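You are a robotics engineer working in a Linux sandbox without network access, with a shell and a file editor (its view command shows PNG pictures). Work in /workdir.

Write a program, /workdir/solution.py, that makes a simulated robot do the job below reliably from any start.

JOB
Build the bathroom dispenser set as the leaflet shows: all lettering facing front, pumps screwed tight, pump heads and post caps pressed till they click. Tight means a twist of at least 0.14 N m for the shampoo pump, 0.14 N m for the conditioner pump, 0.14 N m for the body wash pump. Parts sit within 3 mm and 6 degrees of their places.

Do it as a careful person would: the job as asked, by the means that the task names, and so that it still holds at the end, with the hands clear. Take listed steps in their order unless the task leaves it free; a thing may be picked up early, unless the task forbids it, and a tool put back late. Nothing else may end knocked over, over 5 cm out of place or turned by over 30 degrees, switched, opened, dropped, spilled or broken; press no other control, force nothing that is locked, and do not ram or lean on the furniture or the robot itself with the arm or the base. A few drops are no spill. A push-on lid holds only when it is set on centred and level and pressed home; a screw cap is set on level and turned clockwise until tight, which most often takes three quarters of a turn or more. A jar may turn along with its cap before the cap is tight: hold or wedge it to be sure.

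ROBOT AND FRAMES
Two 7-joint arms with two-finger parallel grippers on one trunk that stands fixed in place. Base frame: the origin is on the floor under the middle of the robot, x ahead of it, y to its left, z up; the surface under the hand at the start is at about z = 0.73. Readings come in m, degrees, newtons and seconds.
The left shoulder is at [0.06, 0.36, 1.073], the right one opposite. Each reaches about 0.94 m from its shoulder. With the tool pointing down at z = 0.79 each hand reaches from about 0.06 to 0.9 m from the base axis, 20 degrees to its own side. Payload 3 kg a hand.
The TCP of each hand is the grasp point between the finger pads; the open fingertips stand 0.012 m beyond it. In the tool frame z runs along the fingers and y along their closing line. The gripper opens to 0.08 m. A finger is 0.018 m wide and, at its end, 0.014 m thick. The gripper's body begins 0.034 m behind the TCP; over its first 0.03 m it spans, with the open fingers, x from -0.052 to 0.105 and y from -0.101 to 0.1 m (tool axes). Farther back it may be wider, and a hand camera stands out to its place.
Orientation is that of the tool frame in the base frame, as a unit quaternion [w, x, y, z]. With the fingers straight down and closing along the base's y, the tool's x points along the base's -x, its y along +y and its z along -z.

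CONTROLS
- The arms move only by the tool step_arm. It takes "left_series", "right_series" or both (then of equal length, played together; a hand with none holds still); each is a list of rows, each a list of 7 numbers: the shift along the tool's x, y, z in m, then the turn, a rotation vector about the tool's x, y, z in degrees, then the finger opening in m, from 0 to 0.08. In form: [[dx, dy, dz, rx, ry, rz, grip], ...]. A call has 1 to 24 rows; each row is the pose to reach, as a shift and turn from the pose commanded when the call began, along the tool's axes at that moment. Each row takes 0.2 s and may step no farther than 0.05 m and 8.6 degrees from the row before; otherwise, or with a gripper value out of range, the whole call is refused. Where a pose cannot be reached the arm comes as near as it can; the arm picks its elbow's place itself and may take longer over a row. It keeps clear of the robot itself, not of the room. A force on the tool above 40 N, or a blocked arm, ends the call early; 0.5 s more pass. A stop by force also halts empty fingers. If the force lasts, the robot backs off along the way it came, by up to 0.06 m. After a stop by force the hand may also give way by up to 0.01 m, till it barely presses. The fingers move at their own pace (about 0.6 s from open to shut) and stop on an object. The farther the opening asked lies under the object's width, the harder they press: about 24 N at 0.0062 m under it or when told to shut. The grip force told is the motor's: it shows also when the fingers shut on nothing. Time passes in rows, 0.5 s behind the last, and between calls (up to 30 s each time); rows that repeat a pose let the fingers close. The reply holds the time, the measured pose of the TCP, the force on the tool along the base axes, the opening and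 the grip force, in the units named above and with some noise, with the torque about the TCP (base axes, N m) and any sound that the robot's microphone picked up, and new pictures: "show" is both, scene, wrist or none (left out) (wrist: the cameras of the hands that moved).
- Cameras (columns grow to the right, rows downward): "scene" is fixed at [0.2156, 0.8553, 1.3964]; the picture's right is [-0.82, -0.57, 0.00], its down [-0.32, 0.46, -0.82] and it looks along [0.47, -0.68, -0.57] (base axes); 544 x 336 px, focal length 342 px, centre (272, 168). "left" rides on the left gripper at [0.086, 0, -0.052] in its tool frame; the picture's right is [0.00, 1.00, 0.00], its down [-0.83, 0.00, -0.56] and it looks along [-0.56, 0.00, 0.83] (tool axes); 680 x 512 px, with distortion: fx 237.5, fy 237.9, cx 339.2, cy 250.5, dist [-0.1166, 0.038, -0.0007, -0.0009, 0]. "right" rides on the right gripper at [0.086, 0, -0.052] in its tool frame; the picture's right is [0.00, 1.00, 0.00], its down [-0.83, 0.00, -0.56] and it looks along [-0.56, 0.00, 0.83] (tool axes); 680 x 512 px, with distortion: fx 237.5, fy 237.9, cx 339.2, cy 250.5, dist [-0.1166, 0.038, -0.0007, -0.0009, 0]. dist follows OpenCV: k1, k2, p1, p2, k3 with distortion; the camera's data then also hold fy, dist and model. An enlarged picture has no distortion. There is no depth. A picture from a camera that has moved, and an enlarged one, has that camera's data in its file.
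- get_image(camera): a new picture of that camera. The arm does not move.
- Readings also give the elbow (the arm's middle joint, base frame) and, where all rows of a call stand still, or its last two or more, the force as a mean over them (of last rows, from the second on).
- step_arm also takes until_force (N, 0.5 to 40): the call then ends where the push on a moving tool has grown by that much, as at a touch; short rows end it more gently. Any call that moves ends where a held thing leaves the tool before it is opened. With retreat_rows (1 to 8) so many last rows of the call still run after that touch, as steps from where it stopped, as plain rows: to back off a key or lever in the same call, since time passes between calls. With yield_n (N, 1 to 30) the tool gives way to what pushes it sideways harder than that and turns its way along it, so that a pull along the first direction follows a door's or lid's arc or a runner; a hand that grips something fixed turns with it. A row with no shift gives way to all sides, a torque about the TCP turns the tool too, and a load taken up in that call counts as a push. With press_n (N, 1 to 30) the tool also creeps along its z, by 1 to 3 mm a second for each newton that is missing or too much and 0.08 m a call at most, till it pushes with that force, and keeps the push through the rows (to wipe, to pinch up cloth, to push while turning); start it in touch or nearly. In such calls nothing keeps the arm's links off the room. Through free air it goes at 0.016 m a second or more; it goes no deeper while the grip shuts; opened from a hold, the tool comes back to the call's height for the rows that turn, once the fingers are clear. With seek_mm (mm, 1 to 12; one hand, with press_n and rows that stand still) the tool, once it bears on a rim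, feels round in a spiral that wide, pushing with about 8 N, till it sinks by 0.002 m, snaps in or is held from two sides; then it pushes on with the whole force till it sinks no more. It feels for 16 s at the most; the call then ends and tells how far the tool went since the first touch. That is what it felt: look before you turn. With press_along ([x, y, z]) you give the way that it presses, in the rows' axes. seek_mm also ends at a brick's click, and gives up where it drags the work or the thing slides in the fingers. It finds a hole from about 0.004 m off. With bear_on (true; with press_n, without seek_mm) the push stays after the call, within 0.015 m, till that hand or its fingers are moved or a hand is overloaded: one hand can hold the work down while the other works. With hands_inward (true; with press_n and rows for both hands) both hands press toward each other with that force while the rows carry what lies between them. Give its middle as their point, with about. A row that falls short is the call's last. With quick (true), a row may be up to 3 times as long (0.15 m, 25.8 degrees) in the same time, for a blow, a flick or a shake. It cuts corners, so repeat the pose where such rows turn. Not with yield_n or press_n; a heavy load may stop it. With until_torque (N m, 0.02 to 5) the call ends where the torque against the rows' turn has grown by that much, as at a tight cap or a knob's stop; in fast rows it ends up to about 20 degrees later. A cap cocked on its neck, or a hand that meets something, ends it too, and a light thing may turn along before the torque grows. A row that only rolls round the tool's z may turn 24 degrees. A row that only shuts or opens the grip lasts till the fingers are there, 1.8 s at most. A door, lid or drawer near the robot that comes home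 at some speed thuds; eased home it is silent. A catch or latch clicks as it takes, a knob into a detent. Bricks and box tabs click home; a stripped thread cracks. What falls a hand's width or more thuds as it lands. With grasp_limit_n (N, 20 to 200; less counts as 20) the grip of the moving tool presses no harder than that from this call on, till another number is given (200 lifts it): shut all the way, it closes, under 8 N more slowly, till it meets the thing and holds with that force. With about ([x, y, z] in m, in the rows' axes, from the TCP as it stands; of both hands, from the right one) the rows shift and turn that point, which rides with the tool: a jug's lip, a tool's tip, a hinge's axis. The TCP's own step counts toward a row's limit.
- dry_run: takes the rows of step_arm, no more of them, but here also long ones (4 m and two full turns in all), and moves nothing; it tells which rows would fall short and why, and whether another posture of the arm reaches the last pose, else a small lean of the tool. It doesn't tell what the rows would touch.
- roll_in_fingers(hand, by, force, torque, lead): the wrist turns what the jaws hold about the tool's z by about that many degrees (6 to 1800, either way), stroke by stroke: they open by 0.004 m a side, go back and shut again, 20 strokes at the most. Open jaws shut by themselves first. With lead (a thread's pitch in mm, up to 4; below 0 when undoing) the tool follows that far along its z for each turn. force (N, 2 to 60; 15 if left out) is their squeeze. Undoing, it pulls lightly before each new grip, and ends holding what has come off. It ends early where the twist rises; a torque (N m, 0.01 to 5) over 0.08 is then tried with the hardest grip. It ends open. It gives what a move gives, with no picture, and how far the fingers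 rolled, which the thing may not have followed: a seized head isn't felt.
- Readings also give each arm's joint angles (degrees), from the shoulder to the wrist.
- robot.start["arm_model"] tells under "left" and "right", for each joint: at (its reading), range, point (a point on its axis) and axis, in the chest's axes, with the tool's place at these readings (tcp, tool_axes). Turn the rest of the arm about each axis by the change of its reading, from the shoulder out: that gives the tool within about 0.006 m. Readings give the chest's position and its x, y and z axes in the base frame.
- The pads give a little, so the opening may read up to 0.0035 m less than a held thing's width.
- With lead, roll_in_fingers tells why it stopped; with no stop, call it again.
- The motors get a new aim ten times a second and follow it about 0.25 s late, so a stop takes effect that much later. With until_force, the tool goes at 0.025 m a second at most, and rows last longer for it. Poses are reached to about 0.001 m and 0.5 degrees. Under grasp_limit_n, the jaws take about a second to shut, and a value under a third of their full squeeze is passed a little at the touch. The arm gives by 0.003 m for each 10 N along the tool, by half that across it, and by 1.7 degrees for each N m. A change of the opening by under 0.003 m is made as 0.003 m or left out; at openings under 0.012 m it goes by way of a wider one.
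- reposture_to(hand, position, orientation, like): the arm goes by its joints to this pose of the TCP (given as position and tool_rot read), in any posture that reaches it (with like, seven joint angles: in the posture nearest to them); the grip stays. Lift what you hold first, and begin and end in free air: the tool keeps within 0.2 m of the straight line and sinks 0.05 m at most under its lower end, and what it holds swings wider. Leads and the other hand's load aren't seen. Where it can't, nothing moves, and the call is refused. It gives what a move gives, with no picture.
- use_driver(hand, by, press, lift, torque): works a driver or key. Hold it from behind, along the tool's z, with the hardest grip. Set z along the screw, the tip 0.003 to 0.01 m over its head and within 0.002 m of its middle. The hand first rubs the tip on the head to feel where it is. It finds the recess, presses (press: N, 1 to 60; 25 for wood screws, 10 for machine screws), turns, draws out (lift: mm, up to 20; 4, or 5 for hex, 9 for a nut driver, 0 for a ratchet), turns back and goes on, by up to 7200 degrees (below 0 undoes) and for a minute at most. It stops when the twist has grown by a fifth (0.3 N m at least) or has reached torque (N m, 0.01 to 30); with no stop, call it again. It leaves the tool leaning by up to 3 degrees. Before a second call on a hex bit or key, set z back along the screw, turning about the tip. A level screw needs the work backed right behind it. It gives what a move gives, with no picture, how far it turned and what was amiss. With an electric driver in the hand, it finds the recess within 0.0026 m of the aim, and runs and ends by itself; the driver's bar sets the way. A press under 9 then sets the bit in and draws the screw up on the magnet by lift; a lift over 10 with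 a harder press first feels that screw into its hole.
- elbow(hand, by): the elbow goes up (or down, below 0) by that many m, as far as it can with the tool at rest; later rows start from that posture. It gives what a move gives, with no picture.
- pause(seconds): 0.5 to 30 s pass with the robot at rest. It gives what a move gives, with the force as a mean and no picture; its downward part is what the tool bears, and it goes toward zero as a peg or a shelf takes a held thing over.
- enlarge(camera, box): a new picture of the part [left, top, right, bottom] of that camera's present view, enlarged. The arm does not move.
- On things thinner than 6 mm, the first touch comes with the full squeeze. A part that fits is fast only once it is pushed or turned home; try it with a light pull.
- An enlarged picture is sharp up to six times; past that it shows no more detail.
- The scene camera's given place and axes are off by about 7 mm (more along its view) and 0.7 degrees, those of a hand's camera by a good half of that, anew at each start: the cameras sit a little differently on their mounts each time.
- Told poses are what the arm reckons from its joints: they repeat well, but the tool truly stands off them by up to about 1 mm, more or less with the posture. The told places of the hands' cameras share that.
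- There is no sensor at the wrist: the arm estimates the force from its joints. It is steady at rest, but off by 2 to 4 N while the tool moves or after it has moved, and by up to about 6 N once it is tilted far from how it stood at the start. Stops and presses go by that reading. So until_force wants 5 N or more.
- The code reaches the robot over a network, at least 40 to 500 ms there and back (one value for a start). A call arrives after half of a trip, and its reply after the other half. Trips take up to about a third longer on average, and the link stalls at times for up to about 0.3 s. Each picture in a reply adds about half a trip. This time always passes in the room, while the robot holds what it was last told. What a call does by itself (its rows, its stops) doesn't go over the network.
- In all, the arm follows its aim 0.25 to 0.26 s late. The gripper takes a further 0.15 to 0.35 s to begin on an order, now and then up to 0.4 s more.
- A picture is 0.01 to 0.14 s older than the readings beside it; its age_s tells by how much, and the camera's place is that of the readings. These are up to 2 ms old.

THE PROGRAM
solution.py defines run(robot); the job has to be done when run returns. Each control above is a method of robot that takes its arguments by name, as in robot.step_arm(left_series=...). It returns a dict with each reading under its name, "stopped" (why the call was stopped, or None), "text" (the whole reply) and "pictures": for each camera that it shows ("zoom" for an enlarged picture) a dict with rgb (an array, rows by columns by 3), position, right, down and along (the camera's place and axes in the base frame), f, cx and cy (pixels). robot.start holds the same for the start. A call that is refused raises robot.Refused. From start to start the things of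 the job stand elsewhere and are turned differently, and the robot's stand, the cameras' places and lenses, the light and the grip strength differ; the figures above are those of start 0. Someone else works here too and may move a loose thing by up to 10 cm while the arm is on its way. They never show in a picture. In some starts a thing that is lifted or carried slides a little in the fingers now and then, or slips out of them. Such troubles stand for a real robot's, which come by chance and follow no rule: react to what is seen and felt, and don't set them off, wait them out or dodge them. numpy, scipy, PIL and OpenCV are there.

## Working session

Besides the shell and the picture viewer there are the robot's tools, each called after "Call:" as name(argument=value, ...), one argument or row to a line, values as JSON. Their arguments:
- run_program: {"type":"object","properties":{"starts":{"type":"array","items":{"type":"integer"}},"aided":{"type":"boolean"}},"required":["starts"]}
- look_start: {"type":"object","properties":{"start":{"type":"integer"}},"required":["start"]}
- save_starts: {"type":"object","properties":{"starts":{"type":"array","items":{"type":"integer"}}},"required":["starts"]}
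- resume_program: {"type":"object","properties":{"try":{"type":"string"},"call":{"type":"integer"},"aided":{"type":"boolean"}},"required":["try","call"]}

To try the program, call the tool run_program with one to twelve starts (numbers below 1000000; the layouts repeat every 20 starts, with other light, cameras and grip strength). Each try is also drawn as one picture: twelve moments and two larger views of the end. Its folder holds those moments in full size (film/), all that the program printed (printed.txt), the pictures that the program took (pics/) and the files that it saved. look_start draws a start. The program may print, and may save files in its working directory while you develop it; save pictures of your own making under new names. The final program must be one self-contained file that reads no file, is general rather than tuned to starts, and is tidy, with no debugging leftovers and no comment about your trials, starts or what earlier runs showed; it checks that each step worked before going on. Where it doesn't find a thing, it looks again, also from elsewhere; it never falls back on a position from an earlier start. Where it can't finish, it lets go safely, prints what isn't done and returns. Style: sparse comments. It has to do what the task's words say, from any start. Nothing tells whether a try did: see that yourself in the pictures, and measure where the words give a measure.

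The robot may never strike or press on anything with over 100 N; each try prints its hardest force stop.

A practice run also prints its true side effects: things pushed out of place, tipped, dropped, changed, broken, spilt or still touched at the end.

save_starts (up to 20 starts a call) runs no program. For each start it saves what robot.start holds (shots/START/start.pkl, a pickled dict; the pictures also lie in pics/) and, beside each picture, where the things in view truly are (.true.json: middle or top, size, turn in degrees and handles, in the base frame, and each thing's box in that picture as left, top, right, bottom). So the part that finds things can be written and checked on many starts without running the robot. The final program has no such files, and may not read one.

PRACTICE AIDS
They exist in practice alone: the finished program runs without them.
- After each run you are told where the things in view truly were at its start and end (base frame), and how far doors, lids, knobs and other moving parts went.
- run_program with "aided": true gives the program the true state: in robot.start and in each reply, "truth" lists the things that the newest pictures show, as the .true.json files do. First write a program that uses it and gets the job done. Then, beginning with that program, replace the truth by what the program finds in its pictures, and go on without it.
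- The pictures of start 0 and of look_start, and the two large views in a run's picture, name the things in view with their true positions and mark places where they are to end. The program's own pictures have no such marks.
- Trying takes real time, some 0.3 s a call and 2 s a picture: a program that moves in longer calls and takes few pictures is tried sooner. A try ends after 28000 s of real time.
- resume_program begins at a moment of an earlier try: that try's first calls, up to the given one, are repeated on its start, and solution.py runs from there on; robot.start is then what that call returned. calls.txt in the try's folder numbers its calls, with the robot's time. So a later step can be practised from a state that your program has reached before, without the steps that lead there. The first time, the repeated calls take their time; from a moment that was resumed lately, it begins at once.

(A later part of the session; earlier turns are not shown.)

```bash
cd /workdir/dev; cat p4_scene.py
```

```text
# ---------------------------------------------------------------- the things of the job

# A tint against the table's: log red/green, log blue/green, their tolerance, least and most log brightness,
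# and the share of it that is left where the gloss washes it out.
Colour = collections.namedtuple('Colour', 'red blue tolerance low high pale', defaults=[1.0])
TABLE, WOOD = Colour(0, 0, 0.05, -0.8, 0.5), Colour(0.36, -0.45, 0.14, -1.5, 1)
DARK, LIGHT = Colour(0.125, -0.07, 0.06, -4, -0.25), Colour(0.135, -0.1, 0.075, -0.5, 2)
GOLD, SILVER = Colour(0.27, -0.65, 0.3, -2, 2), Colour(0.125, -0.07, 0.08, -0.1, 2)
BROWN, GREEN = Colour(0.62, -0.45, 0.24, -4, -0.3, 0.3), Colour(-0.14, -0.38, 0.13, -2, 0.3, 0.4)
GLARE = np.array([0.125, -0.07, 0.7])


@dataclasses.dataclass(eq=False)
class Grasp:
    dislike: float
    pose: np.ndarray
    width: float


def top_grasps(width, z, yaws=(0,), pitches=(0,), y=0.0, ahead=0.0, dislike=0.0, liked=0):
    """Tool poses in a part's frame; ahead is away from the camera's side, and a pitch above zero raises the camera."""
    return [Grasp(dislike + abs(pitch - liked) / 40, mm(0, y, z, yaw) @ mm(ahead, pitch=pitch) @ DOWN, width * MM)
            for pitch in pitches for yaw in yaws]


def flank_grasps(width, heights, pitches, out, dislike, yaws=(0, 90, 180, 270), y=0.0):
    """Grasps from the sides, this far out from the part's axis, with the camera to either end."""
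    return [grasp for z in heights for way in (1, -1)
            for grasp in top_grasps(width, z, yaws, way * np.array(pitches), y, way * out, dislike, way * pitches[0])]


def end_grasps(tips, dislike=0.0):
    """Grasps of a plate by its ends, from the front or else the rear, with the fingertips at this height on it."""
    return [Grasp(dislike + abs(pitch + 26) / 15 + (yaw < 0), mm(0, 0, tips, yaw, pitch) @ mm(z=12) @ DOWN, 50 * MM)
            for yaw in (90, -90) for pitch in (-26, -23, -30, -20, -34)]


def rescue_grasps(width, radius, heights, yaws=(0,), y=0.0, pitches=(43, 70, 90, 110, 133, 137)):
    """Grasps of a part that lies with its axis at radius over the table, the fingers just clear of that.
    Those that lean most and hold it near an end can give it a quarter turn."""
    found = []
    for pitch, z in itertools.product(pitches, heights):
        reach = 12 * abs(np.sin(np.radians(pitch))) + 9 * abs(np.cos(np.radians(pitch)))
        liked = np.interp(pitch, (43, 137), (max(heights), min(heights)))
        found += flank_grasps(width, [z], [pitch], max(0, reach + 0.6 - radius), abs(z - liked) / 40, yaws, y)
    return found


def crosswise(found, z):
    """The grasps, turned so that the fingers close along the part's axis, about the point at z on it."""
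    return [Grasp(grasp.dislike + 0.2, mm(z=z, pitch=90) @ grasp.pose, grasp.width) for grasp in found]


# A way to lie: length, width and heights of a level area of the thing's colour,
# the poses that it may have from under the middle of that area, and the doubt that it lies so.
Lie = collections.namedtuple('Lie', 'patch poses doubt', defaults=([np.eye(4)], 0.0))


def lying(height, z, pitch=90.0, roll=0.0):
    """Pose of a leaning part whose axis, at z on it, is this high over the origin."""
    return mm(z=height, pitch=pitch) @ mm(z=-z, yaw=roll)


def tumbled(pitches, gaps, rolls=(0,)):
    """Poses of a bottle that leans by these angles, its lowest edge by these gaps over the table."""
    return [lying(gap + 5.5 + 18.5 * np.sin(np.radians(pitch)) + 42.5 * abs(np.cos(np.radians(pitch))), 48, pitch, roll)
            for pitch in pitches for gap in gaps for roll in rolls]


def propped(heights, pitches):
    """Poses of a plate that leans by these angles, its middle at these heights."""
    return [mm(yaw=90) @ lying(height, 14, pitch, -90) for height in heights for pitch in pitches]


class Thing:
    """Lengths are in millimetres, angles in degrees; a symmetry of 0 means round."""
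    lies = []       # the ways it may lie on the table
    falls = []      # more of them, after a try at it has failed
    rests = []      # the postures that it keeps on the bare table
    rescues = []    # its grasps when it has fallen over
    outline = 360   # symmetry of its outline
    symmetry = 360  # symmetry that its place allows
    draw = 10.0     # lift that takes it clear of where it is kept
    low = False     # whether it is carried just over the table
    depth = 0.0     # how far it goes into its place
    rim = None      # the last part of that way, which is a close fit, if not all of it
    snug = 0.0      # this near to where it rests it is past the rim
    proud = 0.0     # how far over its place it rests till it is pressed or screwed
    drop = 0.0      # how far over its place it is let go
    aside = 0.0     # how far it is held aside so as not to hide the stand
    face = None     # its lettering: half width, y, lowest and highest z
    tops = None     # points whose colour tells it, or what it keeps, from its rack
    slots = ()      # where it keeps parts

    def __init__(self, name, colour, goal=None, host=None, rack=None):
        self.name, self.colour, self.goal, self.host, self.rack = name, colour, goal, host, rack
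        self.pose = self.berth = self.lost_at = None
        self.fronts, self.tries, self.misses = [frame()], collections.Counter(), 0
        self.seated = self.unchecked = self.done = False

    def lose(self, point):
        """Forgets where it is; it went astray near the point, unless it was astray already."""
        self.pose, self.rack, self.misses = None, None, 0
        self.seated = self.unchecked = self.done = False
        if self.lost_at is None:
            self.lost_at = point[:2].copy()

    def loose(self):
        return bool(self.lies or self.falls) and not self.rack and not self.seated

    def likenesses(self):
        """The turns that change nothing but where its lettering is."""
        return twins(frame(), self.outline)

    def solid(self):
        return self.shape, self.pose

    def is_at(self, T):
        return self.pose is not None and any(
            apart(self.pose, P)[0] < 5 * MM and apart(self.pose, P)[1] < 12 for P in twins(T, self.outline))


class Stand(Thing):
    shape, lies, draw, low = STAND, [Lie((240, 100, 5))], 15.0, True
    grasps = (top_grasps(57.6, 32, (0, 180), (15, 22), y=16.3) + top_grasps(57.6, 32, (0, 180), y=16.3, ahead=24, dislike=1.0)
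              + top_grasps(57.6, 32, (0, 180), y=16.3, ahead=38, dislike=1.5))


class Bottle(Thing):
    shape, outline, face = BOTTLE, 90, (10, -24, 46, 78)
    draw, low, depth, snug, aside = 24.0, True, 23.0, 11.0, 70.0
    lies = [Lie((46, 46, 70, 17)), Lie((92, 44, 44), tumbled((66, 78, 90, 102), (0, 11)), 0.2),
            Lie((92, 44, 70), tumbled((54, 66, 78, 90, 102), (0, 20, 35)), 0.25),
            Lie((46, 46, 70), tumbled((0, 14, 28, 42), (0, 14, 30), (0, 45)), 0.3)]
    rests = [frame(), *tumbled([90], [0], (0, 90, 180, 270))]
    grasps = (top_grasps(23.1, 110, (0, 180)) + top_grasps(23.1, 110, (90, 270, 45, 135, 225, 315), dislike=0.1)
              + top_grasps(23.1, 112, range(0, 360, 30), (-15, 15, -30, 30))
              + flank_grasps(48, (74,), (45, 35, 55), 10, 1.4) + flank_grasps(48, (50, 74, 22), (90, 72, 108), 10, 0.0)
              + flank_grasps(23.1, (110,), (90, 72, 108, 55, 125), 2, 0.3)
              + flank_grasps(48, (50, 80, 16), (90, 72, 108, 55, 125), 20, 0.5))


class Bar(Thing):
    shape, outline, symmetry, depth, snug, drop, aside = BAR, 180, 180, 25.5, 12.0, 4.0, 110.0
    lies = [Lie((240, 40, 17), [mm(z=12)]), Lie((240, 40, 5), doubt=0.05)]
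    grasps = top_grasps(40, 7) + top_grasps(40, 9, pitches=(-15, 15)) + top_grasps(40, 13.3, dislike=0.5)


class Cap(Thing):
    shape, lies, outline, symmetry, depth, snug, proud = CAP, [Lie((16, 16, 5))], 0, 0, 11.5, 5.0, 1.5
    grasps = top_grasps(18, 16) + top_grasps(18, 17, (0, 10), (-10, 10, -20, 20, -30, 35), dislike=0.3)
    rests = [frame(), lying(9, 9), lying(10, 9, 180)]
    rescues = (rescue_grasps(18, 9, (3.5, 9, 16)) + crosswise(rescue_grasps(19, 9, [0], (90, 270)), 9.5)
               + top_grasps(18, 4, pitches=(180, 155, 205), dislike=0.5, liked=180))
    falls = [Lie((16, 16, 5), [T], 0.03) for T in rests[1:]]


class Pump(Thing):
    shape, outline, symmetry, draw, depth, rim, snug, proud = PUMP, 0, 0, 100.0, 97.0, 13.0, 3.5, 6.0
    grasps = top_grasps(31, 15)
    rests = [lying(15.7, 8), lying(16.9, 8, 81.1)]
    rescues = (rescue_grasps(31, 15.7, [12]) + rescue_grasps(5.4, 9, (-45, -20), pitches=(47, 65, 85, 105, 125))
               + crosswise(flank_grasps(16, [0], (90, 70, 50), 18, 0.2, (90, 270)), 8))
    falls = [Lie((22, 22, 16), [T]) for T in rests]


class Head(Thing):
    shape, lies, depth, snug, proud = HEAD, [Lie((22, 22, 17))], 10.5, 2.0, 6.5
    grasps = (top_grasps(24, 17, (90,)) + top_grasps(24, 17, (62, 118, 270, 242, 298), dislike=0.15)
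              + top_grasps(47.8, 17, (0, 180), (0, -20, 20), y=-11.9, dislike=0.5)
              + top_grasps(24, 18, (90, 270, 62, 118, 242, 298), (-10, 10, -20, 20, -30, 35), dislike=0.3))
    rests = [frame(), lying(12, 14, 90, 13), lying(12, 14, 90, 167), lying(6.4, 14, 180)]
    rescues = (rescue_grasps(47.8, 9.3, (5, 12, 17.6), (13, -13, 167, -167), -11.9)
               + crosswise(rescue_grasps(20.4, 12, [0], (90, 270), pitches=(60, 77, 90, 103, 120)), 10.2)
               + top_grasps(24, 5, (90, 270, 62, 118, 242, 298), (180, 155, 205), dislike=0.5, liked=180))
    falls = [Lie((18, 18, 10), [T], 0.03) for T in rests[1:]]


class Plate(Thing):
    shape, outline, draw, low, depth, snug, face = PLATE, 180, 25.0, True, 7.3, 3.6, (18, -2, 13, 25)
    tops = np.array([(x, 0, 27.5) for x in range(-20, 21, 2)]) * MM
    grasps = end_grasps(15) + end_grasps(21, 0.6)
    rests = propped([14], [0]) + propped([2], [90, -90]) + propped([14], [180])
    rescues = (rescue_grasps(50, 2, (2.4, 14, 25.6), (90, 270), pitches=(43, 70, 90, 110, 133, 137, 160))
               + crosswise(rescue_grasps(28, 2, (-18, 0, 18), (90, 270)), 14))
    lies = [Lie((46, 6, 14))]
    falls = [Lie((48, 26, 4), rests[1:2]), Lie((46, 8, 28), propped((19, 25, 31), (-24, -12, 0, 12, 24)), 0.15),
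             Lie((46, 20, 16), propped((8, 14, 20), (45, 68, 90)), 0.2)]

    def likenesses(self):
        return twins(frame(), 180) + ([] if self.rack else twins(lying(14, 14, 180), 180))


class MiddlePlate(Plate):
    """The fingers do not fit between its neighbours, so it is held by its very top and let go early."""
    grasps, drop = end_grasps(24.4), 4.3


class PumpRack(Thing):
    shape, lies, outline = PUMP_RACK, [Lie((190, 44, 5, 96))], 180
    slots = [mm(58.3 * k, 0, 100) for k in (-1, 0, 1)]
    tops = np.array([(11 * np.cos(a), 11 * np.sin(a), 16) for a in np.arange(0, 6.2, 0.2)]) * MM


class PlateRack(Thing):
    shape, lies, outline = PLATE_RACK, [Lie((230, 34, 5))], 180
    slots, tops = [mm(82 * k, 0, 4) for k in (-1, 0, 1)], Plate.tops


class BarRest(Thing):
    shape = BAR_REST


def turns(period, step):
    return np.arange(0, period, step) if period else [0]


def twins(T, symmetry):
    """The poses that are the same as T to a thing of this symmetry."""
    return [T @ mm(yaw=a) for a in range(0, 360, symmetry or 20)]


# ---------------------------------------------------------------- finding them

def tint(rgb):
    log = np.log(rgb + 6.0)
    return np.stack([log[..., 0] - log[..., 1], log[..., 2] - log[..., 1], log.mean(-1)], -1)


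def relative_tint(view, rgb):
    return np.where(rgb.min(-1, keepdims=True) > 242, GLARE, tint(rgb) - view.lens.table)


def tints(view, P):
    return relative_tint(view, sample(view.tone, view.project(P)))


def is_colour(t, colour):
    seen, full = t[..., :2] - GLARE[:2], colour[:2] - GLARE[:2]
    share = np.clip(seen @ full / (full @ full + 1e-9), colour.pale, 1)
    near = np.linalg.norm(seen - share[..., None] * full, axis=-1) < share * colour.tolerance
    return near & (t[..., 2] > colour.low) & (t[..., 2] < colour.high)


def colour_fill(colour, points, views):
    """A function that tells how well the colour fills the points at a pose, for each of some shifts."""
    masks = [np.float32(is_colour(relative_tint(view, view.tone), colour)) for view in views]

    def belief(T, shifts=ZERO[None]):
        P = apply(T, points) + shifts[:, None]
        filled = [sample(mask, view.project(P)).mean(1) for mask, view in zip(masks, views)]
        return np.minimum(1, np.mean(filled, 0) / 0.55)

    return belief


def table_tint(views, level):
    """The tint of the table, the bluest large surface ahead of the robot."""
    P = np.array([(x, y, level) for x in np.arange(0.45, 0.85, 0.01) for y in np.arange(-0.4, 0.4, 0.01)])
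    t = np.concatenate([tint(sample(v.tone, v.project(P[v.shows(P)]))) for v in views])
    blue = t[:, 1] - t[:, 0]
    return np.median(t[np.abs(blue - np.percentile(blue, 85)) < 0.05], 0)


def nearest(views, point, count=3):
    showing = [view for view in views if view.shows(point[None], 25)[0]]
    return sorted(showing, key=lambda view: np.linalg.norm(view.eye() - point))[:count]


def face_points(face, T):
    half, y, low, high = face
    return apply(T, np.array([[(x, y, z) for x in np.arange(-half, half + 1)] for z in np.arange(low, high + 1)]) * MM)


def hidden(P, eye, others):
    """Which of the points lie behind one of the solids."""
    return np.any([np.zeros(len(P))] + [shape.hides(apply(inv(O), P), apply(inv(O), eye)) for shape, O in others], 0)


def faces(eye, face, T, others):
    """How squarely the face shows from eye; 0 where it is hidden."""
    P = face_points(face, T)[::4, ::4].reshape(-1, 3)
    return 0.0 if hidden(P, eye, others).any() else max(0.0, unit(eye - P.mean(0)) @ -T[:3, 1])


def lettering(view, face, T):
    """Contrast of fine detail on the face."""
    tone = np.log(sample(view.tone, view.project(face_points(face, T))).mean(-1) + 14)
    return (ndimage.gaussian_filter(tone, 0.8) - ndimage.gaussian_filter(tone, 2.5))[3:-3, 3:-3].std()


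def overhang(view, place):
    """How far (mm) the top of the plate at this place stands to the rear, at the end where that is most.
    None if nothing there stands out from the dark stand."""
    ys, found = np.arange(-9, 11, 0.1), []
    for end in (-1, 1):
        P = np.array([[(end * x, y, 28) for x in range(13, 22)] for y in ys]) * MM
        t = tint(sample(view.tone, view.project(apply(place, P))).mean(1))
        t -= np.median(t[-15:], 0)
        contrast = np.linalg.norm(np.c_[t[:, :2], np.maximum(t[:, 2], 0) / 2], axis=1)
        level = np.percentile(contrast, 85)
        if level < 0.25:
            return None
        found.append(ys[contrast > 0.6 * level].max() - 2)
    return max(found, key=abs)


class Plan:
    """The table from above, cell by cell, as the survey pictures show it."""
    CELL, CORNER, SIZE = 3 * MM, np.array([0.22, -0.75]), (300, 510)

    def __init__(self, views, level):
        self.views, self.level, self._layers, self.known = views, level, {}, []
        self.cells = np.stack(np.meshgrid(*map(np.arange, self.SIZE), indexing='ij'), -1) * self.CELL + self.CORNER
        self.covered = collections.defaultdict(lambda: [np.zeros(v.size[::-1], np.uint8) for v in views])
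        self.open = np.ones(self.SIZE, bool)

    def inside(self, T, length, width):
        Q = (self.cells - T[:2, 3]) @ rot(EZ * np.radians(yaw_of(T)))[:2, :2]
        return (np.abs(Q) < np.array([length, width]) * MM / 2).all(-1)

    def explain(self, shape, T, colour):
        """Leaves the pixels of a known thing of this colour out of later searches."""
        self.known.append((shape, T))
        for view, *masks in zip(self.views, self.covered[None], self.covered[colour]):
            for hull in shape.hulls:
                P = apply(T, hull + 2.5 * MM * np.sign(hull - hull.mean(0)))
                for mask in masks if apply(inv(view.pose()), P)[:, 2].min() > 0.02 else ():
                    cv2.fillConvexPoly(mask, cv2.convexHull(np.int32(view.project(P).round())), 1)

    def share(self, height, colour, other=False, beside=None):
        """For each cell, the share of the views that show the colour (or any other) at this height over it.
        The known things are left out, or only those of the colour beside."""
        if height not in self._layers:
            P = np.c_[self.cells.reshape(-1, 2), np.full(np.prod(self.SIZE), self.level + height * MM)]
            seen = [(v, np.int32(np.nonzero(v.shows(P, hand=False))[0])) for v in self.views]
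            self._layers[height] = [(i, np.int16(v.project(P[i]).round()), np.float32(tints(v, P[i]))) for v, i in seen]
        votes, count = np.zeros((2, np.prod(self.SIZE)), np.float32)
        for (i, uv, t), mask in zip(self._layers[height], self.covered[beside]):
            free = 1 - mask[uv[:, 1], uv[:, 0]]
            votes[i] += free * (is_colour(t, colour) != other)
            count[i] += free
        return (votes / np.maximum(count, 1.2)).reshape(self.SIZE)

    def peaks(self, image, template, radius, yaws, keep):
        """Where template(x, y) fits the image best: (score, x, y, yaw)."""
        ticks = np.arange(-int(radius * MM / self.CELL), int(radius * MM / self.CELL) + 1) * self.CELL / MM
        u, v = np.meshgrid(ticks, ticks, indexing='ij')
        scores = []
        for a in np.radians(yaws):
            kernel = np.float32(template(u * np.cos(a) + v * np.sin(a), v * np.cos(a) - u * np.sin(a)))
            scores.append(cv2.filter2D(np.float32(image), -1, kernel / kernel[kernel > 0].sum()))
        best, turn = np.max(scores, 0), np.argmax(scores, 0)
        found = []
        while len(found) < keep and best.max() > 0.25:
            i = np.unravel_index(best.argmax(), best.shape)
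            found.append((best[i], *(self.cells[i] / MM), yaws[turn[i]]))
            best[np.linalg.norm(self.cells - self.cells[i], axis=-1) < 1.5 * radius * MM] = 0
        return found

    def find_table(self):
        """The middle of the table's top and its size."""
        blobs, _ = ndimage.label(ndimage.binary_opening(self.share(0, TABLE) > 0.2, iterations=3))
        top = self.cells[blobs == 1 + np.bincount(blobs.ravel())[1:].argmax()]
        middle, size, angle = cv2.minAreaRect((top / MM).astype(np.float32))
        return mm(*middle, self.level / MM, wrap(angle, 90)), np.array(size if abs(wrap(angle, 180)) < 45 else size[::-1])

    def find_leaflet(self):
        """The foot of the leaflet, by the piece of the table that it covers, or None."""
        def template(x, y):
            inner, outer = (abs(x) < 210) & (y > 0) & (y < 130), (abs(x) < 235) & (y > -25) & (y < 130)
            return inner - 1.5 * (outer & ~inner)

        covered = (self.share(0, TABLE) <= 0.2) & self.open
        for score, x, y, yaw in self.peaks(covered, template, 270, np.arange(-110, -69), 1):
            if score > 0.6:
                return mm(x, y, self.level / MM, yaw)
        return None

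    def settle(self, thing, poses, span, points, fallen=False):
        """The best fit near the poses, level unless the thing has fallen, and how much of it shows there:
        of its outline, and of its colour at the points, if any."""
        shape = thing.shape
        views = nearest(self.views, apply(poses[0], shape.bounds[0]), 3 + fallen)
        if not views:
            return None, -1.0
        belief = None if points is None else colour_fill(thing.colour, points, views)
        if fallen:
            fits = [fit(shape, T, views, (1, 1, 0.01, 0.3, 0.3, 1), (7, 5, 4, 3, 3, 2, 1.5), self.known)
                    for _, T in search(shape, poses, views[:3], 2 * span, 4, self.known, 6, belief)]
        else:
            T = search(shape, poses, views, span, 2, self.known, 1, belief)[0][1]
            fits = [fit(shape, T, views, reach=(3, 2, 1.5), others=self.known)]
        return max(((T, share * (belief(T)[0] if belief else 1)) for T, share in fits), key=lambda pair: pair[1])

    def find(self, thing, haunts=()):
        """The thing's pose by its colour and outline, on the table or at one of its haunts, or None."""
        best, likely = (1.0, None), 1.0
        for P in haunts:
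            T, share = self.settle(thing, [P], 4, thing.tops)
            note('cand', thing, T, 0.5, share, -1.0)
            best = max(best, (2 * share, T), key=lambda pair: pair[0])
        if thing.lost_at is not None:
            likely = np.interp(np.linalg.norm(self.cells - thing.lost_at, axis=-1), (0.1, 0.25), (1.0, 0.55))
        for (length, width, *heights), postures, doubt in thing.lies + thing.falls * bool(thing.tries or not thing.lies):
            long, fallen = length > width, len(postures) > 1
            beside = thing.colour if fallen else None
            image = likely * self.open * self.share(heights[0], thing.colour, False, beside)
            for height in heights:
                image *= self.share(height, TABLE, True, beside) ** 2

            def template(x, y):
                return (np.maximum(abs(x / length), abs(y / width)) if long else np.hypot(x, y) / length) < 0.5

            for score, x, y, yaw in self.peaks(image, template, 0.6 * length, turns(180 * long, 4), 3 if fallen else 7):
                period, swing = 360 if fallen or tilt_of(postures[0]) > 5 else thing.outline, 2 if length > 100 else 5
                yaws = [yaw + a + d * swing for a in turns(period, 180) for d in range(-3, 4)] if long else turns(period, 20 if fallen else 9)
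                if score - doubt + 0.9 > best[0]:
                    poses = [mm(x, y, self.level / MM, a) @ P for a in yaws for P in postures]
                    T, share = self.settle(thing, poses, 6 + length / 16, thing.shape.core if thing.tries else None, fallen)
                    note('cand', thing, T, score, share, doubt)
                    best = max(best, (score + share - doubt, T), key=lambda pair: pair[0])
        return best[1]

    def find_in(self, rack):
        """Poses and tints of what stands in a rack's slots, fronts taken to face the robot."""
        T = min(twins(rack.pose, 180), key=lambda T: -T[0, 1])
        poses = [T @ slot for slot in rack.slots]
        return [(P, np.median(np.concatenate([tints(v, apply(P, rack.tops)) for v in nearest(self.views, P[:3, 3])]), 0))
                for P in poses]
```

```bash
cd /workdir/dev; cat p5_bench.py
```

```text
# ---------------------------------------------------------------- the bench: what is where, and how to get there

CLOSE = (2, 1.5, 1, 0.7, 0.5)


class Bench:
    ROOM = 20 * MM

    def __init__(self, robot):
        self.robot, self.level = robot, 0.73
        self.arms = [Arm(robot, 'right'), Arm(robot, 'left')]
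        self.stand = Stand('stand', DARK)
        names, xs = ('shampoo', 'conditioner', 'body wash'), (-PITCH, 0, PITCH)
        self.bottles = [Bottle(f'{n} bottle', c, mm(x, POCKET_Y, SEAT))
                        for n, c, x in zip(names, (BROWN, GREEN, LIGHT), xs)]
        self.bar = Bar('lock bar', LIGHT, mm(0, POCKET_Y, POST_TOP))
        self.caps = [Cap(f'{n} post cap', DARK, mm(x, POCKET_Y, CAP_SEAT))
                     for n, x in (('left', -POST_X), ('right', POST_X))]
        self.pump_rack, self.plate_rack = PumpRack('pump rack', WOOD), PlateRack('plate rack', WOOD)
        self.pumps = [Pump(f'{n} pump', c, mm(x, POCKET_Y, PUMP_SEAT), host, self.pump_rack)
                      for n, c, x, host in zip(names, (GOLD, DARK, SILVER), xs, self.bottles)]
        self.heads = [Head(f'{n} pump head', c, mm(x, POCKET_Y, HEAD_SEAT), host)
                      for n, c, x, host in zip(names, (GOLD, DARK, SILVER), xs, self.pumps)]
        self.plates = [kind(f'{n} name plate', c, mm(x, SLOT_Y, SEAT), None, self.plate_rack)
                       for kind, n, c, x in zip((Plate, MiddlePlate, Plate), names, (BROWN, GREEN, LIGHT), xs)]
        self.bar_rest = BarRest('rest', WOOD)
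        self.parts = [*self.bottles, self.bar, *self.caps, *self.pumps, *self.heads, *self.plates[::2], self.plates[1]]
        self.things = [self.pump_rack, self.stand, *self.bottles, self.plate_rack, self.bar, *self.heads, *self.caps,
                       *self.pumps, *self.plates, self.bar_rest]
        self.table = self.table_size = self.leaflet = None
        self.fixtures, self.views, self.surveys, self.stale = [], [], 0, True

    # ---- room

    def standing(self, *but):
        held = [arm.load for arm in self.arms]
        return [t for t in self.things if t.pose is not None and t not in (*but, *held)]

    def solids(self, *but):
        return self.fixtures + [t.solid() for t in self.standing(*but)]

    def fallen(self, part):
        if not (part.rests and part.loose()) or part.pose is None:
            return False
        return tilt_of(part.pose) > 5 or part.pose[2, 3] > self.level + 4 * MM

    def gaps(self, balls, T, solids, most=ROOM):
        return np.array([shape.gap(balls, inv(O) @ T, most) for shape, O in solids])

    def is_free(self, arm, T, gap):
        return arm.slack(T) > 0 and self.gaps(arm.balls(), T, self.solids()).min() > gap

    def on_table(self, P, margin):
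        return (np.abs(apply(inv(self.table), P))[..., :2] < self.table_size * MM / 2 - margin).all()

    def move_stand(self, T):
        """Notes a new pose of the stand and of what is on it."""
        for part in self.parts:
            if part.seated:
                part.pose = T @ inv(self.stand.pose) @ part.pose
        self.stand.pose = T

    def ceiling(self):
        """A height over all loose things, wherever they may have been moved."""
        tops = [apply(T, shape.corners())[:, 2].max() for shape, T in self.solids()[len(self.fixtures):]]
        return max([self.level + 0.14] + tops) + 0.012

    def route(self, arm, start, goal, balls, solids, floor, care=0.7):
        """The lowest way from start to goal that keeps clear and crosses above floor, as poses to pass, or None.
        The last three are its way down from that height. Near the ends it keeps the share care of their clearance."""
        ends = [(care * self.gaps(balls, T, solids, 0.03) - 1.5 * MM, T[:2, 3]) for T in (start, goal)]
        widening = 0.2 * care * (np.arange(len(solids)) > 0)

        def clear(T):
            needs = [gaps + widening * np.linalg.norm(T[:2, 3] - place) for gaps, place in ends]
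            return (self.gaps(balls, T, solids) >= np.minimum(np.minimum(*needs), 0.75 * self.ROOM)).all()

        def above_floor(T):
            return raised(T, max(0, floor - apply(T, balls[:, :3])[:, 2].min()))

        for lift, out in itertools.product(np.arange(0, 0.3, 0.02), (0, 0.08)):
            a, d = start @ frame(-EZ * out), goal @ frame(-EZ * out)
            b, c = (raised(T, max(above_floor(a)[2, 3], above_floor(d)[2, 3]) + lift - T[2, 3]) for T in (a, d))
            middle, across = (b + c)[:3, 3] / 2, unit(np.cross(EZ, (c - b)[:3, 3]))
            pivots = [c[:3, 3], b[:3, 3], middle - 0.05 * EX] if apart(b, c)[1] > 20 else []
            if arm.load and not floor and not out:
                pivots += [p for p in middle + np.outer((0.09, -0.09, 0.18, -0.18), across) if self.on_table(p, 0.07)]
            for turn in [[]] + [[frame(p, b[:3, :3]), frame(p, c[:3, :3])] for p in pivots]:
                vias = [arm.within_reach(T) for T in (a, b, *turn, c, above_floor(d), d)] + [goal]
                path = [T for p, q in zip([start] + vias, vias) for T in arm.line(p, q, 0.02, eased=False)]
                if all(arm.slack(T) > 0 for T in turn) and all(clear(T) for T in path[::-4] + path):
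                    return vias
        return None

    def move(self, arm, goal, low=False):
        """Goes to goal over the top of all loose things, or low between them, and feels its way down."""
        floor, step = (0.0, 0.025) if low else (self.ceiling(), 0.045)
        routes = (self.route(arm, arm.aim, goal, arm.balls(), self.solids(), floor, care) for care in (0.7, 0.35, 0.1))
        vias = next(filter(None, routes), None)
        if vias is None:
            raise Trouble(f'no clear way for the {arm.side} arm')
        if vias[-3][2, 3] - goal[2, 3] < 0.01:
            return arm.go(*vias, step=step)
        arm.go(*vias[:-2], step=step)
        if arm.feel(*vias[-2:], step=0.012, force=10):
            raise Trouble(f'the {arm.side} hand met something on its way down')

    def clearing(self, arm, T):
        """A pose over T where the arm has room to change its posture."""
        lift = self.ceiling() + 0.07 - apply(T, arm.balls()[:, :3])[:, 2].min()
        return arm.within_reach(raised(T, max(lift, 0)), 0.3)

    def come_out(self, arm):
        """Brings an elbow that has swung aside back; leaves a cramped place away from the shoulder first."""
        if arm.swung(90 if arm.load else 50) and not (arm.load and arm.load.low and not arm.elbow_out):
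            outward = arm.within_reach(raised(arm.aim, 0.02), 0.32)
            if arm.elbow_out and self.is_free(arm, outward, 0.008):
                self.move(arm, outward, low=True)
            self.move(arm, self.clearing(arm, arm.aim))
            arm.unwind()

    def park(self, arm):
        if not arm.parked():
            self.come_out(arm)
            self.move(arm, arm.home)
            arm.unwind()

    def travel(self, arm, goal, low=False, then=None):
        """Parks the other arm and goes to goal, with the elbow swung out if the pose that comes then needs it."""
        self.park(next(other for other in self.arms if other is not arm))
        self.come_out(arm)
        if then is not None and arm.cramped(then):
            self.move(arm, self.clearing(arm, goal))
            arm.reposture(arm.aim, ELBOW_OUT)
        self.move(arm, goal, low)

    def viewpoints(self, arm, point, distance, off):
        """Free poses from which the hand's camera sees the point."""
        poses = [arm.within_reach(arm.facing(point, distance, yaw, 0, off)) for yaw in range(0, 360, 15)]
        return [T for T in poses if arm.would_see(T, point) and self.is_free(arm, T, 0.75 * self.ROOM)]

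    # ---- surveying

    def survey(self):
        """Pictures of the table from each hand, from other places than the last time."""
        stops = (500, 450), (720, 420), (720, 140), (500, 110), (420, 290)
        dx, dy, yaw = ((0, 0, 0), (-40, 50, 20), (-20, -50, -20))[self.surveys % 3]
        self.views, self.surveys = [], self.surveys + 1
        for arm in self.arms:
            arm.opening = 0.08
            for x, y in stops:
                self.travel(arm, arm.within_reach(mm(x + dx, arm.sign * (y + dy), 1090, arm.sign * yaw) @ DOWN))
                arm.unwind()
                self.views.append(arm.look(box=[120, 0, 560, 330]))
            if arm.fingers is None:
                arm.lens.table = table_tint(self.views[-len(stops):], self.level)
                arm.sight_fingers()

    def look_round(self):
        """Surveys the table, up to three times while something is missing, and notes where each thing is."""
        for part in self.parts:
            if part.pose is not None and (part.misses > 1 or part.lost_at is not None):
                part.lose(part.pose[:3, 3])
        for _ in range(3):
            self.survey()
            if all(arm.calibrated for arm in self.arms):
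                self.find_stand()
            else:
                self.take_stock([self.pump_rack, self.stand])
                if self.stand.pose is None:
                    raise Trouble('the stand was not found')
                for arm in self.arms[::-1]:
                    self.calibrate(arm)
                self.pump_rack.pose = None
            self.take_stock([t for t in self.things if t.loose() and t is not self.stand])
            if all(t.pose is not None for t in self.things if t.loose()):
                break
        self.stale = False

    def find_stand(self):
        """Finds the stand, with what is on it, in the survey pictures."""
        whole, T = Shape(3).include(STAND, ZERO), self.stand.pose
        for part in self.parts:
            if part.seated:
                whole.include(part.shape, part.goal[:3, 3])
        if T is None:
            T = self.plan([]).find(self.stand)
            if T is None:
                raise Trouble('the stand was not found')
        views, best = nearest(self.views, T[:3, 3], 4), (T, 0.0)
        for span, turns_tried, step in ((8, (-4, -2, 0, 2, 4), 2), (115, range(-60, 61, 4), 4)):
            guesses = [T @ mm(yaw=a + back) for a in turns_tried for back in (0, 180)[:1 + (self.stand.pose is None)]]
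            fits = [fit(whole, G, views, reach=(4, 3, 2, 1.5)) for _, G in search(whole, guesses, views, span, step, keep=3)]
            best = max(best, *fits, key=lambda pair: pair[1])
            note('found', self.stand, *best)
            if best[1] > 0.75:
                break
        if best[1] < 0.55:
            if not any(part.seated for part in self.parts):
                self.stand.pose = None
            raise Trouble('the stand was not found')
        self.move_stand(best[0])

    def plan(self, sought):
        """The plan of the table's open part, less the things that are not sought."""
        plan = Plan(self.views, self.level)
        if self.table is None:
            self.table, self.table_size = plan.find_table()
        plan.open = plan.inside(self.table @ mm(-35), *(self.table_size - (76, 6)))
        if self.leaflet is None:
            self.leaflet = plan.find_leaflet()
        if self.leaflet is not None:
            plan.open &= ~plan.inside(self.leaflet @ mm(0, 150), 432, 308)
        self.furnish()
        for solid in self.fixtures[1:]:
            plan.explain(*solid, LIGHT)
        for thing in self.standing(*sought):
            plan.explain(*thing.solid(), thing.colour)
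        return plan

    def haunts(self, thing):
        """The places off the table where a part that went astray may be: in its place or where it was kept."""
        if thing.lost_at is None or thing.goal is None:
            return []
        places = [(raised(self.stand.pose @ thing.goal, up * MM), None, True) for up in {0.0, thing.proud}]
        if thing.berth:
            rack, slot = thing.berth
            places.append((rack.pose @ slot, rack, False))
        return places

    def take_stock(self, things):
        """Finds these things in the survey pictures."""
        plan, moved = self.plan(things), []
        for thing in things:
            haunts = self.haunts(thing)
            T = plan.find(thing, [P for P, _, _ in haunts])
            if T is not None and not thing.is_at(T):
                note('found', thing, T)
                moved += [thing, *self.note_move(plan, thing, T)]
            for P, rack, seated in haunts:
                if thing.is_at(P):
                    thing.rack, thing.seated, thing.unchecked = rack, seated, seated and not thing.proud
            for item in (thing, *self.kept_in(thing)):
                if item.pose is not None:
                    plan.explain(*item.solid(), item.colour)
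        for thing in moved:
            if thing.face:
                thing.fronts = thing.likenesses()
                for view in self.views:
                    self.read_faces(thing, view)

    def furnish(self):
        """The table's top, which runs on into its neighbours, the wall behind it and the leaflet."""
        length, width = self.table_size
        self.table[2, 3] = self.level
        self.fixtures = [(Shape(1000).box(0, 0, -40, 0, length, 3 * width), self.table),
                         (Shape(1000).box(length / 2 + 50, 0, 0, 900, 100, 3 * width), self.table)]
        if self.leaflet is not None:
            self.fixtures.append((LEAFLET, self.leaflet @ LEAFLET_LEAN))

    def kept_in(self, rack):
        return [part for part in self.parts if part.rack is rack and part.pose is not None]

    def note_move(self, plan, thing, T):
        """Notes the thing's pose and that of what comes with it. Returns the parts that are new."""
        old, thing.pose = thing.pose, T
        if thing is self.bar and self.bar_rest.pose is None:
            self.bar_rest.pose = raised(T, self.level - T[2, 3])
        if not thing.slots:
            return []
        if old is not None:
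            thing.pose = min(twins(T, 180), key=lambda P: apart(P, old)[1])
            for part in self.kept_in(thing):
                part.pose = thing.pose @ inv(old) @ part.pose
            return []
        found, pumps = plan.find_in(thing), thing is self.pump_rack
        first = found.pop(np.argmax([t[0] - t[1] if pumps else t[0] for _, t in found]))
        found.sort(key=lambda pair: pair[1][2 if pumps else 0])
        for part, (P, _) in zip(self.pumps if pumps else self.plates, [first] + found):
            part.pose, part.berth = P, (thing, inv(T) @ P)
        return self.kept_in(thing)

    def calibrate(self, arm):
        """Works out how the hand's camera sits, from its fingers and three sides of the stand."""
        middle = apply(self.stand.pose, 0.03 * EZ)
        poses = self.viewpoints(arm, middle, 0.27, 15)
        views = []
        for roll in (-45, 45, 120):
            self.travel(arm, min(poses, key=lambda T: abs(arm.roll(T) - arm.sign * roll)))
            arm.unwind()
            views.append(arm.look(apply(self.stand.pose, STAND.corners(0.005))))
        T = search(STAND, [self.stand.pose @ mm(yaw=a + d) for a in (0, 180) for d in (-2, 0, 2)], views, 8, 2)[0][1]
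        sight = Sight(STAND, T, views, (1, 1, 0.003, 0, 0, 1))
        refine([arm.fingers, sight], (4, 4, 3, 3, 2, 2, 1.5, 1, 0.7), arm.lens)
        sight.views = views + [v for v in self.views if v.lens is arm.lens]
        refine([arm.fingers, sight], (2, 1.5, 1.2, 0.8, 0.6, 0.5), arm.lens)
        note(f'calibrated {arm.side}', self.stand, sight.pose, sight.share, np.round(arm.lens.error * 1000, 1))
        if sight.share < 0.4:
            raise Trouble('the stand does not look as expected')
        self.stand.pose, self.level, arm.calibrated = sight.pose, sight.pose[2, 3], True

    # ---- looking closely

    def sight(self, arm, thing, spread, spans, enough, least):
        """The thing's pose in a close picture, sought ever wider till enough of its outline shows, and the picture."""
        others, best = self.solids(thing)[1:], (None, 0.0, None)
        if arm.load:
            others.append((arm.load.shape, arm.pose @ arm.held))
        turnable = bool(thing.outline) or self.fallen(thing)
        spread = np.array(spread) * (1, 1, 1, 1, 1, turnable)
        for span in spans:
            starts, view = [thing.pose], arm.look(apply(thing.pose, thing.shape.corners((span + 2) * MM)))
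            if span:
                step = min(3, 0.17 / thing.shape.bounds[1][0])
                count = round((7 + span / 4) / step) * turnable
                guesses = [spun(thing.pose, k * step) for k in range(-count, count + 1)]
                starts.append(search(thing.shape, guesses, [view], span, 1 + span / 40, others)[0][1])
            T, share = max((fit(thing.shape, P, [view], spread, CLOSE, others) for P in starts), key=lambda pair: pair[1])
            note('sight', thing, T, share)
            if share > best[1] + 0.03:
                best = T, share, view
            if best[1] > enough:
                break
        if best[1] < least:
            raise Trouble(f'the {thing.name} is not where it was')
        return best[::2]

    def locate(self, arm, thing):
        """Looks whether the thing is where it was, and notes its exact pose. Returns the picture."""
        thing.pose, view = self.sight(arm, thing, (1, 1, 4e-4, 0, 0, 1), (8, 24), 0.68, 0.42)
        return view

    def examine(self, part, middle):
        """Looks from three sides how a part lies that may have tumbled near this point."""
        others = self.solids(part)[1:]
        options = [(arm, T) for arm in self.arms for distance in (0.22, 0.3)
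                   for T in self.viewpoints(arm, middle, distance, 5) if not hidden(middle[None], arm.eye(T), others)[0]]
        self.views = []
        while options and len(self.views) < 3:
            arm, T = min(options, key=lambda pair: pair[1][2, 3] + apart(pair[0].aim, pair[1])[0] / 5)
            arm.opening = 0.08
            self.travel(arm, T)
            self.views.append(arm.look(middle + CUBE * (0.07, 0.07, 0.02)))
            options = [pair for pair in options if apart(pair[1], T)[1] > 50]
        if self.views:
            part.lose(middle)
            self.take_stock([part])

    def read_faces(self, thing, view):
        """Rules out blank faces as the thing's front, and turns its pose to the likeliest of the others."""
        others, fronts = self.solids(thing)[1:], [thing.pose @ F for F in thing.fronts]
        for T in fronts:
            quality = faces(view.eye(), thing.face, T, others) * view.scale(T[:3, 3])
            if len(fronts) > 1 and quality > 330 and view.shows(face_points(thing.face, T).reshape(-1, 3)).all():
                contrast = lettering(view, thing.face, T)
                note('face', thing, T, contrast, quality)
                if contrast > 0.035:
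                    fronts = [T]
                elif contrast < 0.018:
                    fronts = [P for P in fronts if P is not T]
        thing.pose = min(fronts, key=lambda T: apart(T, self.stand.pose)[1])
        thing.fronts = [inv(thing.pose) @ T for T in fronts]

    def find_front(self, thing):
        """Looks round the thing till its lettered face is known, or known to be turned to the table."""
        been = []
        while len(thing.fronts) > 1 and any((thing.pose @ F)[2, 1] < 0.3 for F in thing.fronts):
            middle, others = apply(thing.pose, EZ * MM * np.mean(thing.face[2:])), self.solids(thing)[1:]

            def worth(option):
                arm, T = option
                seen = [faces(arm.eye(T), thing.face, thing.pose @ F, others) for F in thing.fronts]
                return np.minimum(seen, 0.35).sum() - abs(arm.roll(T)) / 1e4 - apart(arm.aim, T)[0] / 20

            options = [(arm, T) for arm in self.arms for distance in (0.2, 0.28)
                       for T in self.viewpoints(arm, middle, distance, -10) if all(apart(T, B)[1] > 20 for B in been)]
            if not options or len(been) > 4:
                raise Trouble(f'the lettering of the {thing.name} was not seen')
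            arm, T = max(options, key=worth)
            been.append(T)
            arm.opening = 0.08
            self.travel(arm, T)
            self.read_faces(thing, self.locate(arm, thing))
```

```bash
cd /workdir/dev; cat p6_plan.py
```

```text
# ---------------------------------------------------------------- planning

OPEN_TO_TAKE, OPEN_TO_LEAVE = 12 * MM, 8 * MM
Way = collections.namedtuple('Way', 'cost arm grasp start goal')


def poses_at(part, spot, postures):
    return [spot @ mm(yaw=yaw) @ P for P in postures for yaw in turns(360 if tilt_of(P) > 5 else part.symmetry, 30)]


class Planner(Bench):
    def awkwardness(self, arm, part, T, grasp, lift, play, solids):
        """How near taking or leaving the part at T comes to a limit or a solid; infinite if it can't be done."""
        tool = T @ grasp.pose
        lifted = raised(tool, lift * MM)
        slack = min(arm.slack(tool), arm.slack(lifted))
        if slack < 0:
            return np.inf
        hand, gaps, hover = hand_skin(round(grasp.width + play, 3)), np.inf, arm.hover(tool)
        solids = [solid for solid in solids if not (part.drop and solid[0] is part.shape)] + [(part.shape, T)]
        for P in (tool, (tool + hover) / 2, hover, lifted):
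            gaps = np.minimum(gaps, self.gaps(hand, P, solids, 5 * MM))
            if gaps.min() < 0.3 * MM:
                return np.inf
        return (np.maximum(1 - gaps / (4 * MM), 0) ** 2).sum() + 1.5 * max(1 - slack, 0) ** 2 + arm.cramped(tool)

    def easiest(self, arm, part, T, grasp, lift, play, solids):
        """The least awkward of the poses that are the same as T to the part, with its awkwardness."""
        best, facing = (np.inf, T), 0.0 if part.symmetry else wrap(yaw_of(self.stand.pose) + 90)
        for P in sorted(twins(T, part.symmetry), key=lambda P: abs(wrap(closing_yaw(P @ grasp.pose) - facing))):
            best = min(best, (self.awkwardness(arm, part, P, grasp, lift, play, solids), P), key=lambda pair: pair[0])
            if best[0] < 0.1:
                break
        return best

    def choose(self, part, start, goal, solids=None, enough=0.0, takes=None):
        """The best way to bring the part from start to goal with one grasp; takes keeps what is known of start."""
        def reaches(pose):
            return any(arm.slack(T @ grasp.pose) > 0 for T in twins(pose, part.symmetry))

        solids, takes = solids or self.solids(part), {} if takes is None else takes
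        best, arms = Way(np.inf, None, None, start, goal), sorted(self.arms, key=lambda arm: arm.stretch(start @ DOWN))
        for grasp, arm in itertools.product(part.grasps + part.rescues * bool(tilt_of(start) > 5), arms):
            dislike = grasp.dislike + 0.4 * part.tries[arm, grasp]
            if best.cost <= max(enough, dislike + 0.05):
                continue
            if (arm, grasp) not in takes:
                takes[arm, grasp] = 0.0 if reaches(start) else np.inf, None
            take, P = takes[arm, grasp]
            if dislike + take + 0.05 < best.cost and reaches(goal):
                if P is None:
                    take, P = takes[arm, grasp] = self.easiest(arm, part, start, grasp, part.draw, OPEN_TO_TAKE, solids)
                if dislike + take + 0.05 < best.cost:
                    leave, Q = self.easiest(arm, part, goal, grasp, part.depth + 12, OPEN_TO_LEAVE, solids)
                    best = min(best, Way(dislike + take + leave, arm, grasp, P, Q), key=lambda way: way.cost)
        return best

    def small_parts(self, but):
        """The loose parts that may be set aside for the sake of this one."""
        parts = self.caps + self.heads + (self.bottles if self.fallen(but) else [])
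        return [t for t in parts if t is not but and t.pose is not None and not t.seated and not self.fallen(t)]

    def in_the_way(self, part):
        """The small parts to be set aside so that the hand gets at this one."""
        cost, small = self.choose(part, part.pose, part.pose, enough=2).cost, self.small_parts(part)
        way = self.choose(part, part.pose, part.pose, self.solids(part, *small), enough=0.5)
        if way.cost + 2.5 >= cost:
            return []
        alone, *beside = [self.awkwardness(way.arm, part, way.start, way.grasp, part.draw, OPEN_TO_TAKE, solids)
                          for solids in [[]] + [[t.solid()] for t in small]]
        return [t for t, awkward in zip(small, beside) if awkward > alone + 0.3]

    def place_of(self, part, stand=None):
        """Where the part is to be let go."""
        T = (self.stand.pose if stand is None else stand) @ part.goal
        if part.host and part.host.seated:
            T[:2, 3] = part.host.pose[:2, 3]
        return raised(T, part.drop * MM)

    def rehearse(self, stand):
        """How awkward the whole job would be with the stand at this pose."""
        poses = {thing: thing.pose for thing in self.things if thing.pose is not None} | {self.stand: stand}
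        total = 0.0
        for part in self.parts:
            goal = self.place_of(part, stand)
            start = poses.pop(part, goal)
            solids = self.fixtures + [(thing.shape, T) for thing, T in poses.items()]
            cost = np.inf
            for T in twins(start, part.outline) if part.face else [start]:
                if cost > 0.7:
                    cost = min(cost, self.choose(part, T, goal, solids, enough=0.7).cost)
            if cost > 2 and part.lies:
                solids = self.fixtures + [(thing.shape, T) for thing, T in poses.items() if thing not in self.small_parts(part)]
                cost = min(cost, 2 + sum(self.choose(part, T, T, solids, enough=0.7).cost for T in (start, goal)))
            total, poses[part] = total + np.clip(cost - 0.7, 0, 10), stand @ part.goal
        return total

    def free_spots(self, thing, poses, margin):
        """How far the thing's footprint would be from all else at each pose; zero off the table."""
        others = [t for t in self.things if t is not thing and t.pose is not None]
        P = np.concatenate([apply(t.pose, t.shape.balls[:, :3]) for t in others])
        radii = np.concatenate([t.shape.balls[:, 3] for t in others])
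        if self.leaflet is not None:
            foot = apply(self.leaflet, np.arange(-0.21, 0.211, 0.01)[:, None] * EX)
            P, radii = np.concatenate([P, foot]), np.concatenate([radii, np.full(len(foot), 0.01)])
        middle, half = thing.shape.bounds
        room = []
        for T in poses:
            beyond = np.maximum(np.abs(apply(inv(T), P) - middle) - half, 0)[:, :2]
            room.append(self.on_table(apply(T, thing.shape.corners()), margin) * (np.linalg.norm(beyond, axis=1) - radii).min())
        return np.array(room)

    def carrying_cost(self, T):
        """How awkward it is to bring the stand to T, and how high it has to be lifted for that."""
        way = self.choose(self.stand, self.stand.pose, T, enough=0.8)
        if way.arm is None:
            return np.inf
        start, goal = (raised(P @ way.grasp.pose, self.stand.draw * MM) for P in (way.start, way.goal))
        balls = loaded_hand(way.grasp.width, STAND, inv(way.grasp.pose))
        vias = self.route(way.arm, start, goal, balls, self.solids(self.stand), 0.0)
        return np.inf if vias is None else way.cost + (max(P[2, 3] for P in vias) - start[2, 3]) * (30 + abs(way.grasp.pose[0, 3]) * 1e4)

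    def spot_for_stand(self):
        """The cost of the best pose in which the stand faces the robot and both hands can work on it, and that pose."""
        here = self.stand.pose
        poses = [here] + [mm(x, y, self.level / MM, yaw) for x in range(440, 701, 20) for y in range(-160, 161, 20)
                          for yaw in range(-150, -29, 10)]
        room = self.free_spots(self.stand, poses, 0.02)
        costs = np.array([(wrap(yaw_of(T) + 90) / 50) ** 2 + ((T[0, 3] - 0.52) / 0.13) ** 2 + (T[1, 3] / 0.15) ** 2
                          + 2 * apart(T, here)[0] for T in poses]) + 3 * np.maximum(1 - room / 0.05, 0) ** 2
        costs[1:][room[1:] < 0.012] = np.inf
        costs[0] -= 1.0
        best, tried = (np.inf, here), []
        for k in np.argsort(costs):
            T = poses[k]
            if costs[k] + 0.5 >= best[0] or len(tried) > (11 if best[0] < 10 else 24):
                break
            if all(apart(T, O)[0] > 0.035 or apart(T, O)[1] > 15 for O in tried):
                tried.append(T)
                cost = costs[k] + (self.carrying_cost(T) if k else 0.0)
                if cost + 0.3 < best[0]:
                    total = self.rehearse(T)
                    note('spot', self.stand, T, costs[k], room[k], cost - costs[k], total)
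                    best = min(best, (cost + total, T), key=lambda pair: pair[0])
        return best

    def bottles_in_the_way(self):
        """The bottles to be set aside so that the stand can be turned, and the stand's spot."""
        poses = {bottle: bottle.pose for bottle in self.bottles if bottle.pose is not None}
        cost, spot = self.spot_for_stand()
        near = sorted(poses, key=lambda bottle: apart(bottle.pose, self.stand.pose)[0])
        aside = []
        for count, bottle in enumerate(near, 1):
            if cost < 4 or apart(bottle.pose, self.stand.pose)[0] > 0.25:
                break
            bottle.pose = None
            without = self.spot_for_stand()
            if without[0] + 1.5 * (count - len(aside)) < cost:
                (cost, spot), aside = without, near[:count]
        for bottle, T in poses.items():
            bottle.pose = T
        return aside, spot

    def spots_between(self, part, goal, wished, away_from=()):
        """Free places on the table from which a hand gets to the part and to goal; the handiest and roomiest first."""
        def reached(A, B):
            return any(max(arm.stretch(A), arm.stretch(B)) < reach for arm in self.arms)

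        def tool_at(T):
            return frame(apply(T, part.grasps[0].pose[:3, 3])) @ DOWN

        start, end = tool_at(part.pose), tool_at(goal)
        reach = max(0.69, *(min(arm.stretch(T) for arm in self.arms) + 0.001 for T in (start, end)))
        spots = [mm(x, y, self.level / MM) for x in range(400, 781, 20) for y in range(-420, 481, 30)]
        spots = [T for T in spots if reached(start, tool_at(T)) and reached(tool_at(T), end)
                 and all(apart(T, O)[0] > 0.21 for O in away_from)]
        room = self.free_spots(part, spots, 0.03)
        costs = [apart(T, part.pose)[0] + 2 * max(T[0, 3] - 0.62, 0) + 8 * max(wished - r, 0) for T, r in zip(spots, room)]
        return [spots[k] for k in np.argsort(costs) if room[k] > 0.02][:15]

    def edge_spots(self, part):
        """Free places so near the table's front edge that the hand's camera can hang down before it."""
        spots = [self.table @ mm(60 - self.table_size[0] / 2, y) for y in range(-360, 361, 30)]
        room = self.free_spots(part, spots, 0.02)
        costs = [apart(T, part.pose)[0] + 8 * max(0.06 - r, 0) for T, r in zip(spots, room)]
        return [spots[k] for k in np.argsort(costs) if room[k] > 0.015]

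    def best_stop(self, part, spots, onward, postures=(np.eye(4),), most=np.inf):
        """The cost of the best pose at one of the spots, and that pose.
        onward gives the poses that may follow it; getting to one of them counts for no more than most."""
        solids, takes, best = self.solids(part), {}, (np.inf, None)
        plain = self.choose(part, part.pose, part.pose, solids, 0.3, takes).cost
        for spot in spots:
            if best[0] <= 1.5 + plain / 2 + self.fallen(part):
                break
            for T in poses_at(part, spot, postures):
                if self.gaps(part.shape.balls, T, solids[1:]).min() < 0.01 or not self.on_table(apply(T, part.shape.corners()), 0.02):
                    continue
                cost = self.choose(part, part.pose, T, solids, 0.3, takes).cost
                if cost + 0.1 < best[0]:
                    known, rest = {}, most
                    for goal in onward(spot):
                        if rest > 0.5:
                            rest = min(rest, self.choose(part, T, goal, solids, 0.3, known).cost)
                    best = min(best, (cost + rest, T), key=lambda pair: pair[0])
        return best

    def stopover(self, part, goal, away_from=()):
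        """A free pose on the table by which the part can get to goal."""
        T = self.best_stop(part, self.spots_between(part, goal, 0.06, away_from), lambda _: [goal])[1]
        if T is None:
            raise Trouble(f'no way was found to bring the {part.name} to its place')
        return T

    def righting(self, part):
        """Where to set a fallen part down a quarter turn nearer to upright, or where to lay it first for that.
        None for a part that does not stand on the table and can go straight to its place."""
        goal, up = self.place_of(part), part.pose[2, :3]
        now = max(part.rests, key=lambda P: max(T[2, :3] @ up for T in twins(P, part.symmetry)))
        better = [P for P in part.rests if abs(tilt_of(P) + 90 - max(tilt_of(now), 90)) < 5]
        spots, edge = self.spots_between(part, goal, 0.12), self.edge_spots(part) if part.rescues else []
        T = self.best_stop(part, spots + edge, lambda _: [goal], better, 4)[1]
        cost = self.choose(part, part.pose, goal if T is None else T).cost if T is not None or not better else np.inf
        if cost > 2.5:
            def onward(spot):
                return [P for at in edge or [spot] for P in poses_at(part, at, better)] or [goal]

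            detour, P = self.best_stop(part, spots, onward, [now])
            if detour + 0.7 < cost:
                return P
        if not np.isfinite(cost):
            raise Trouble(f'no way was found to stand the {part.name} up')
        return T
```

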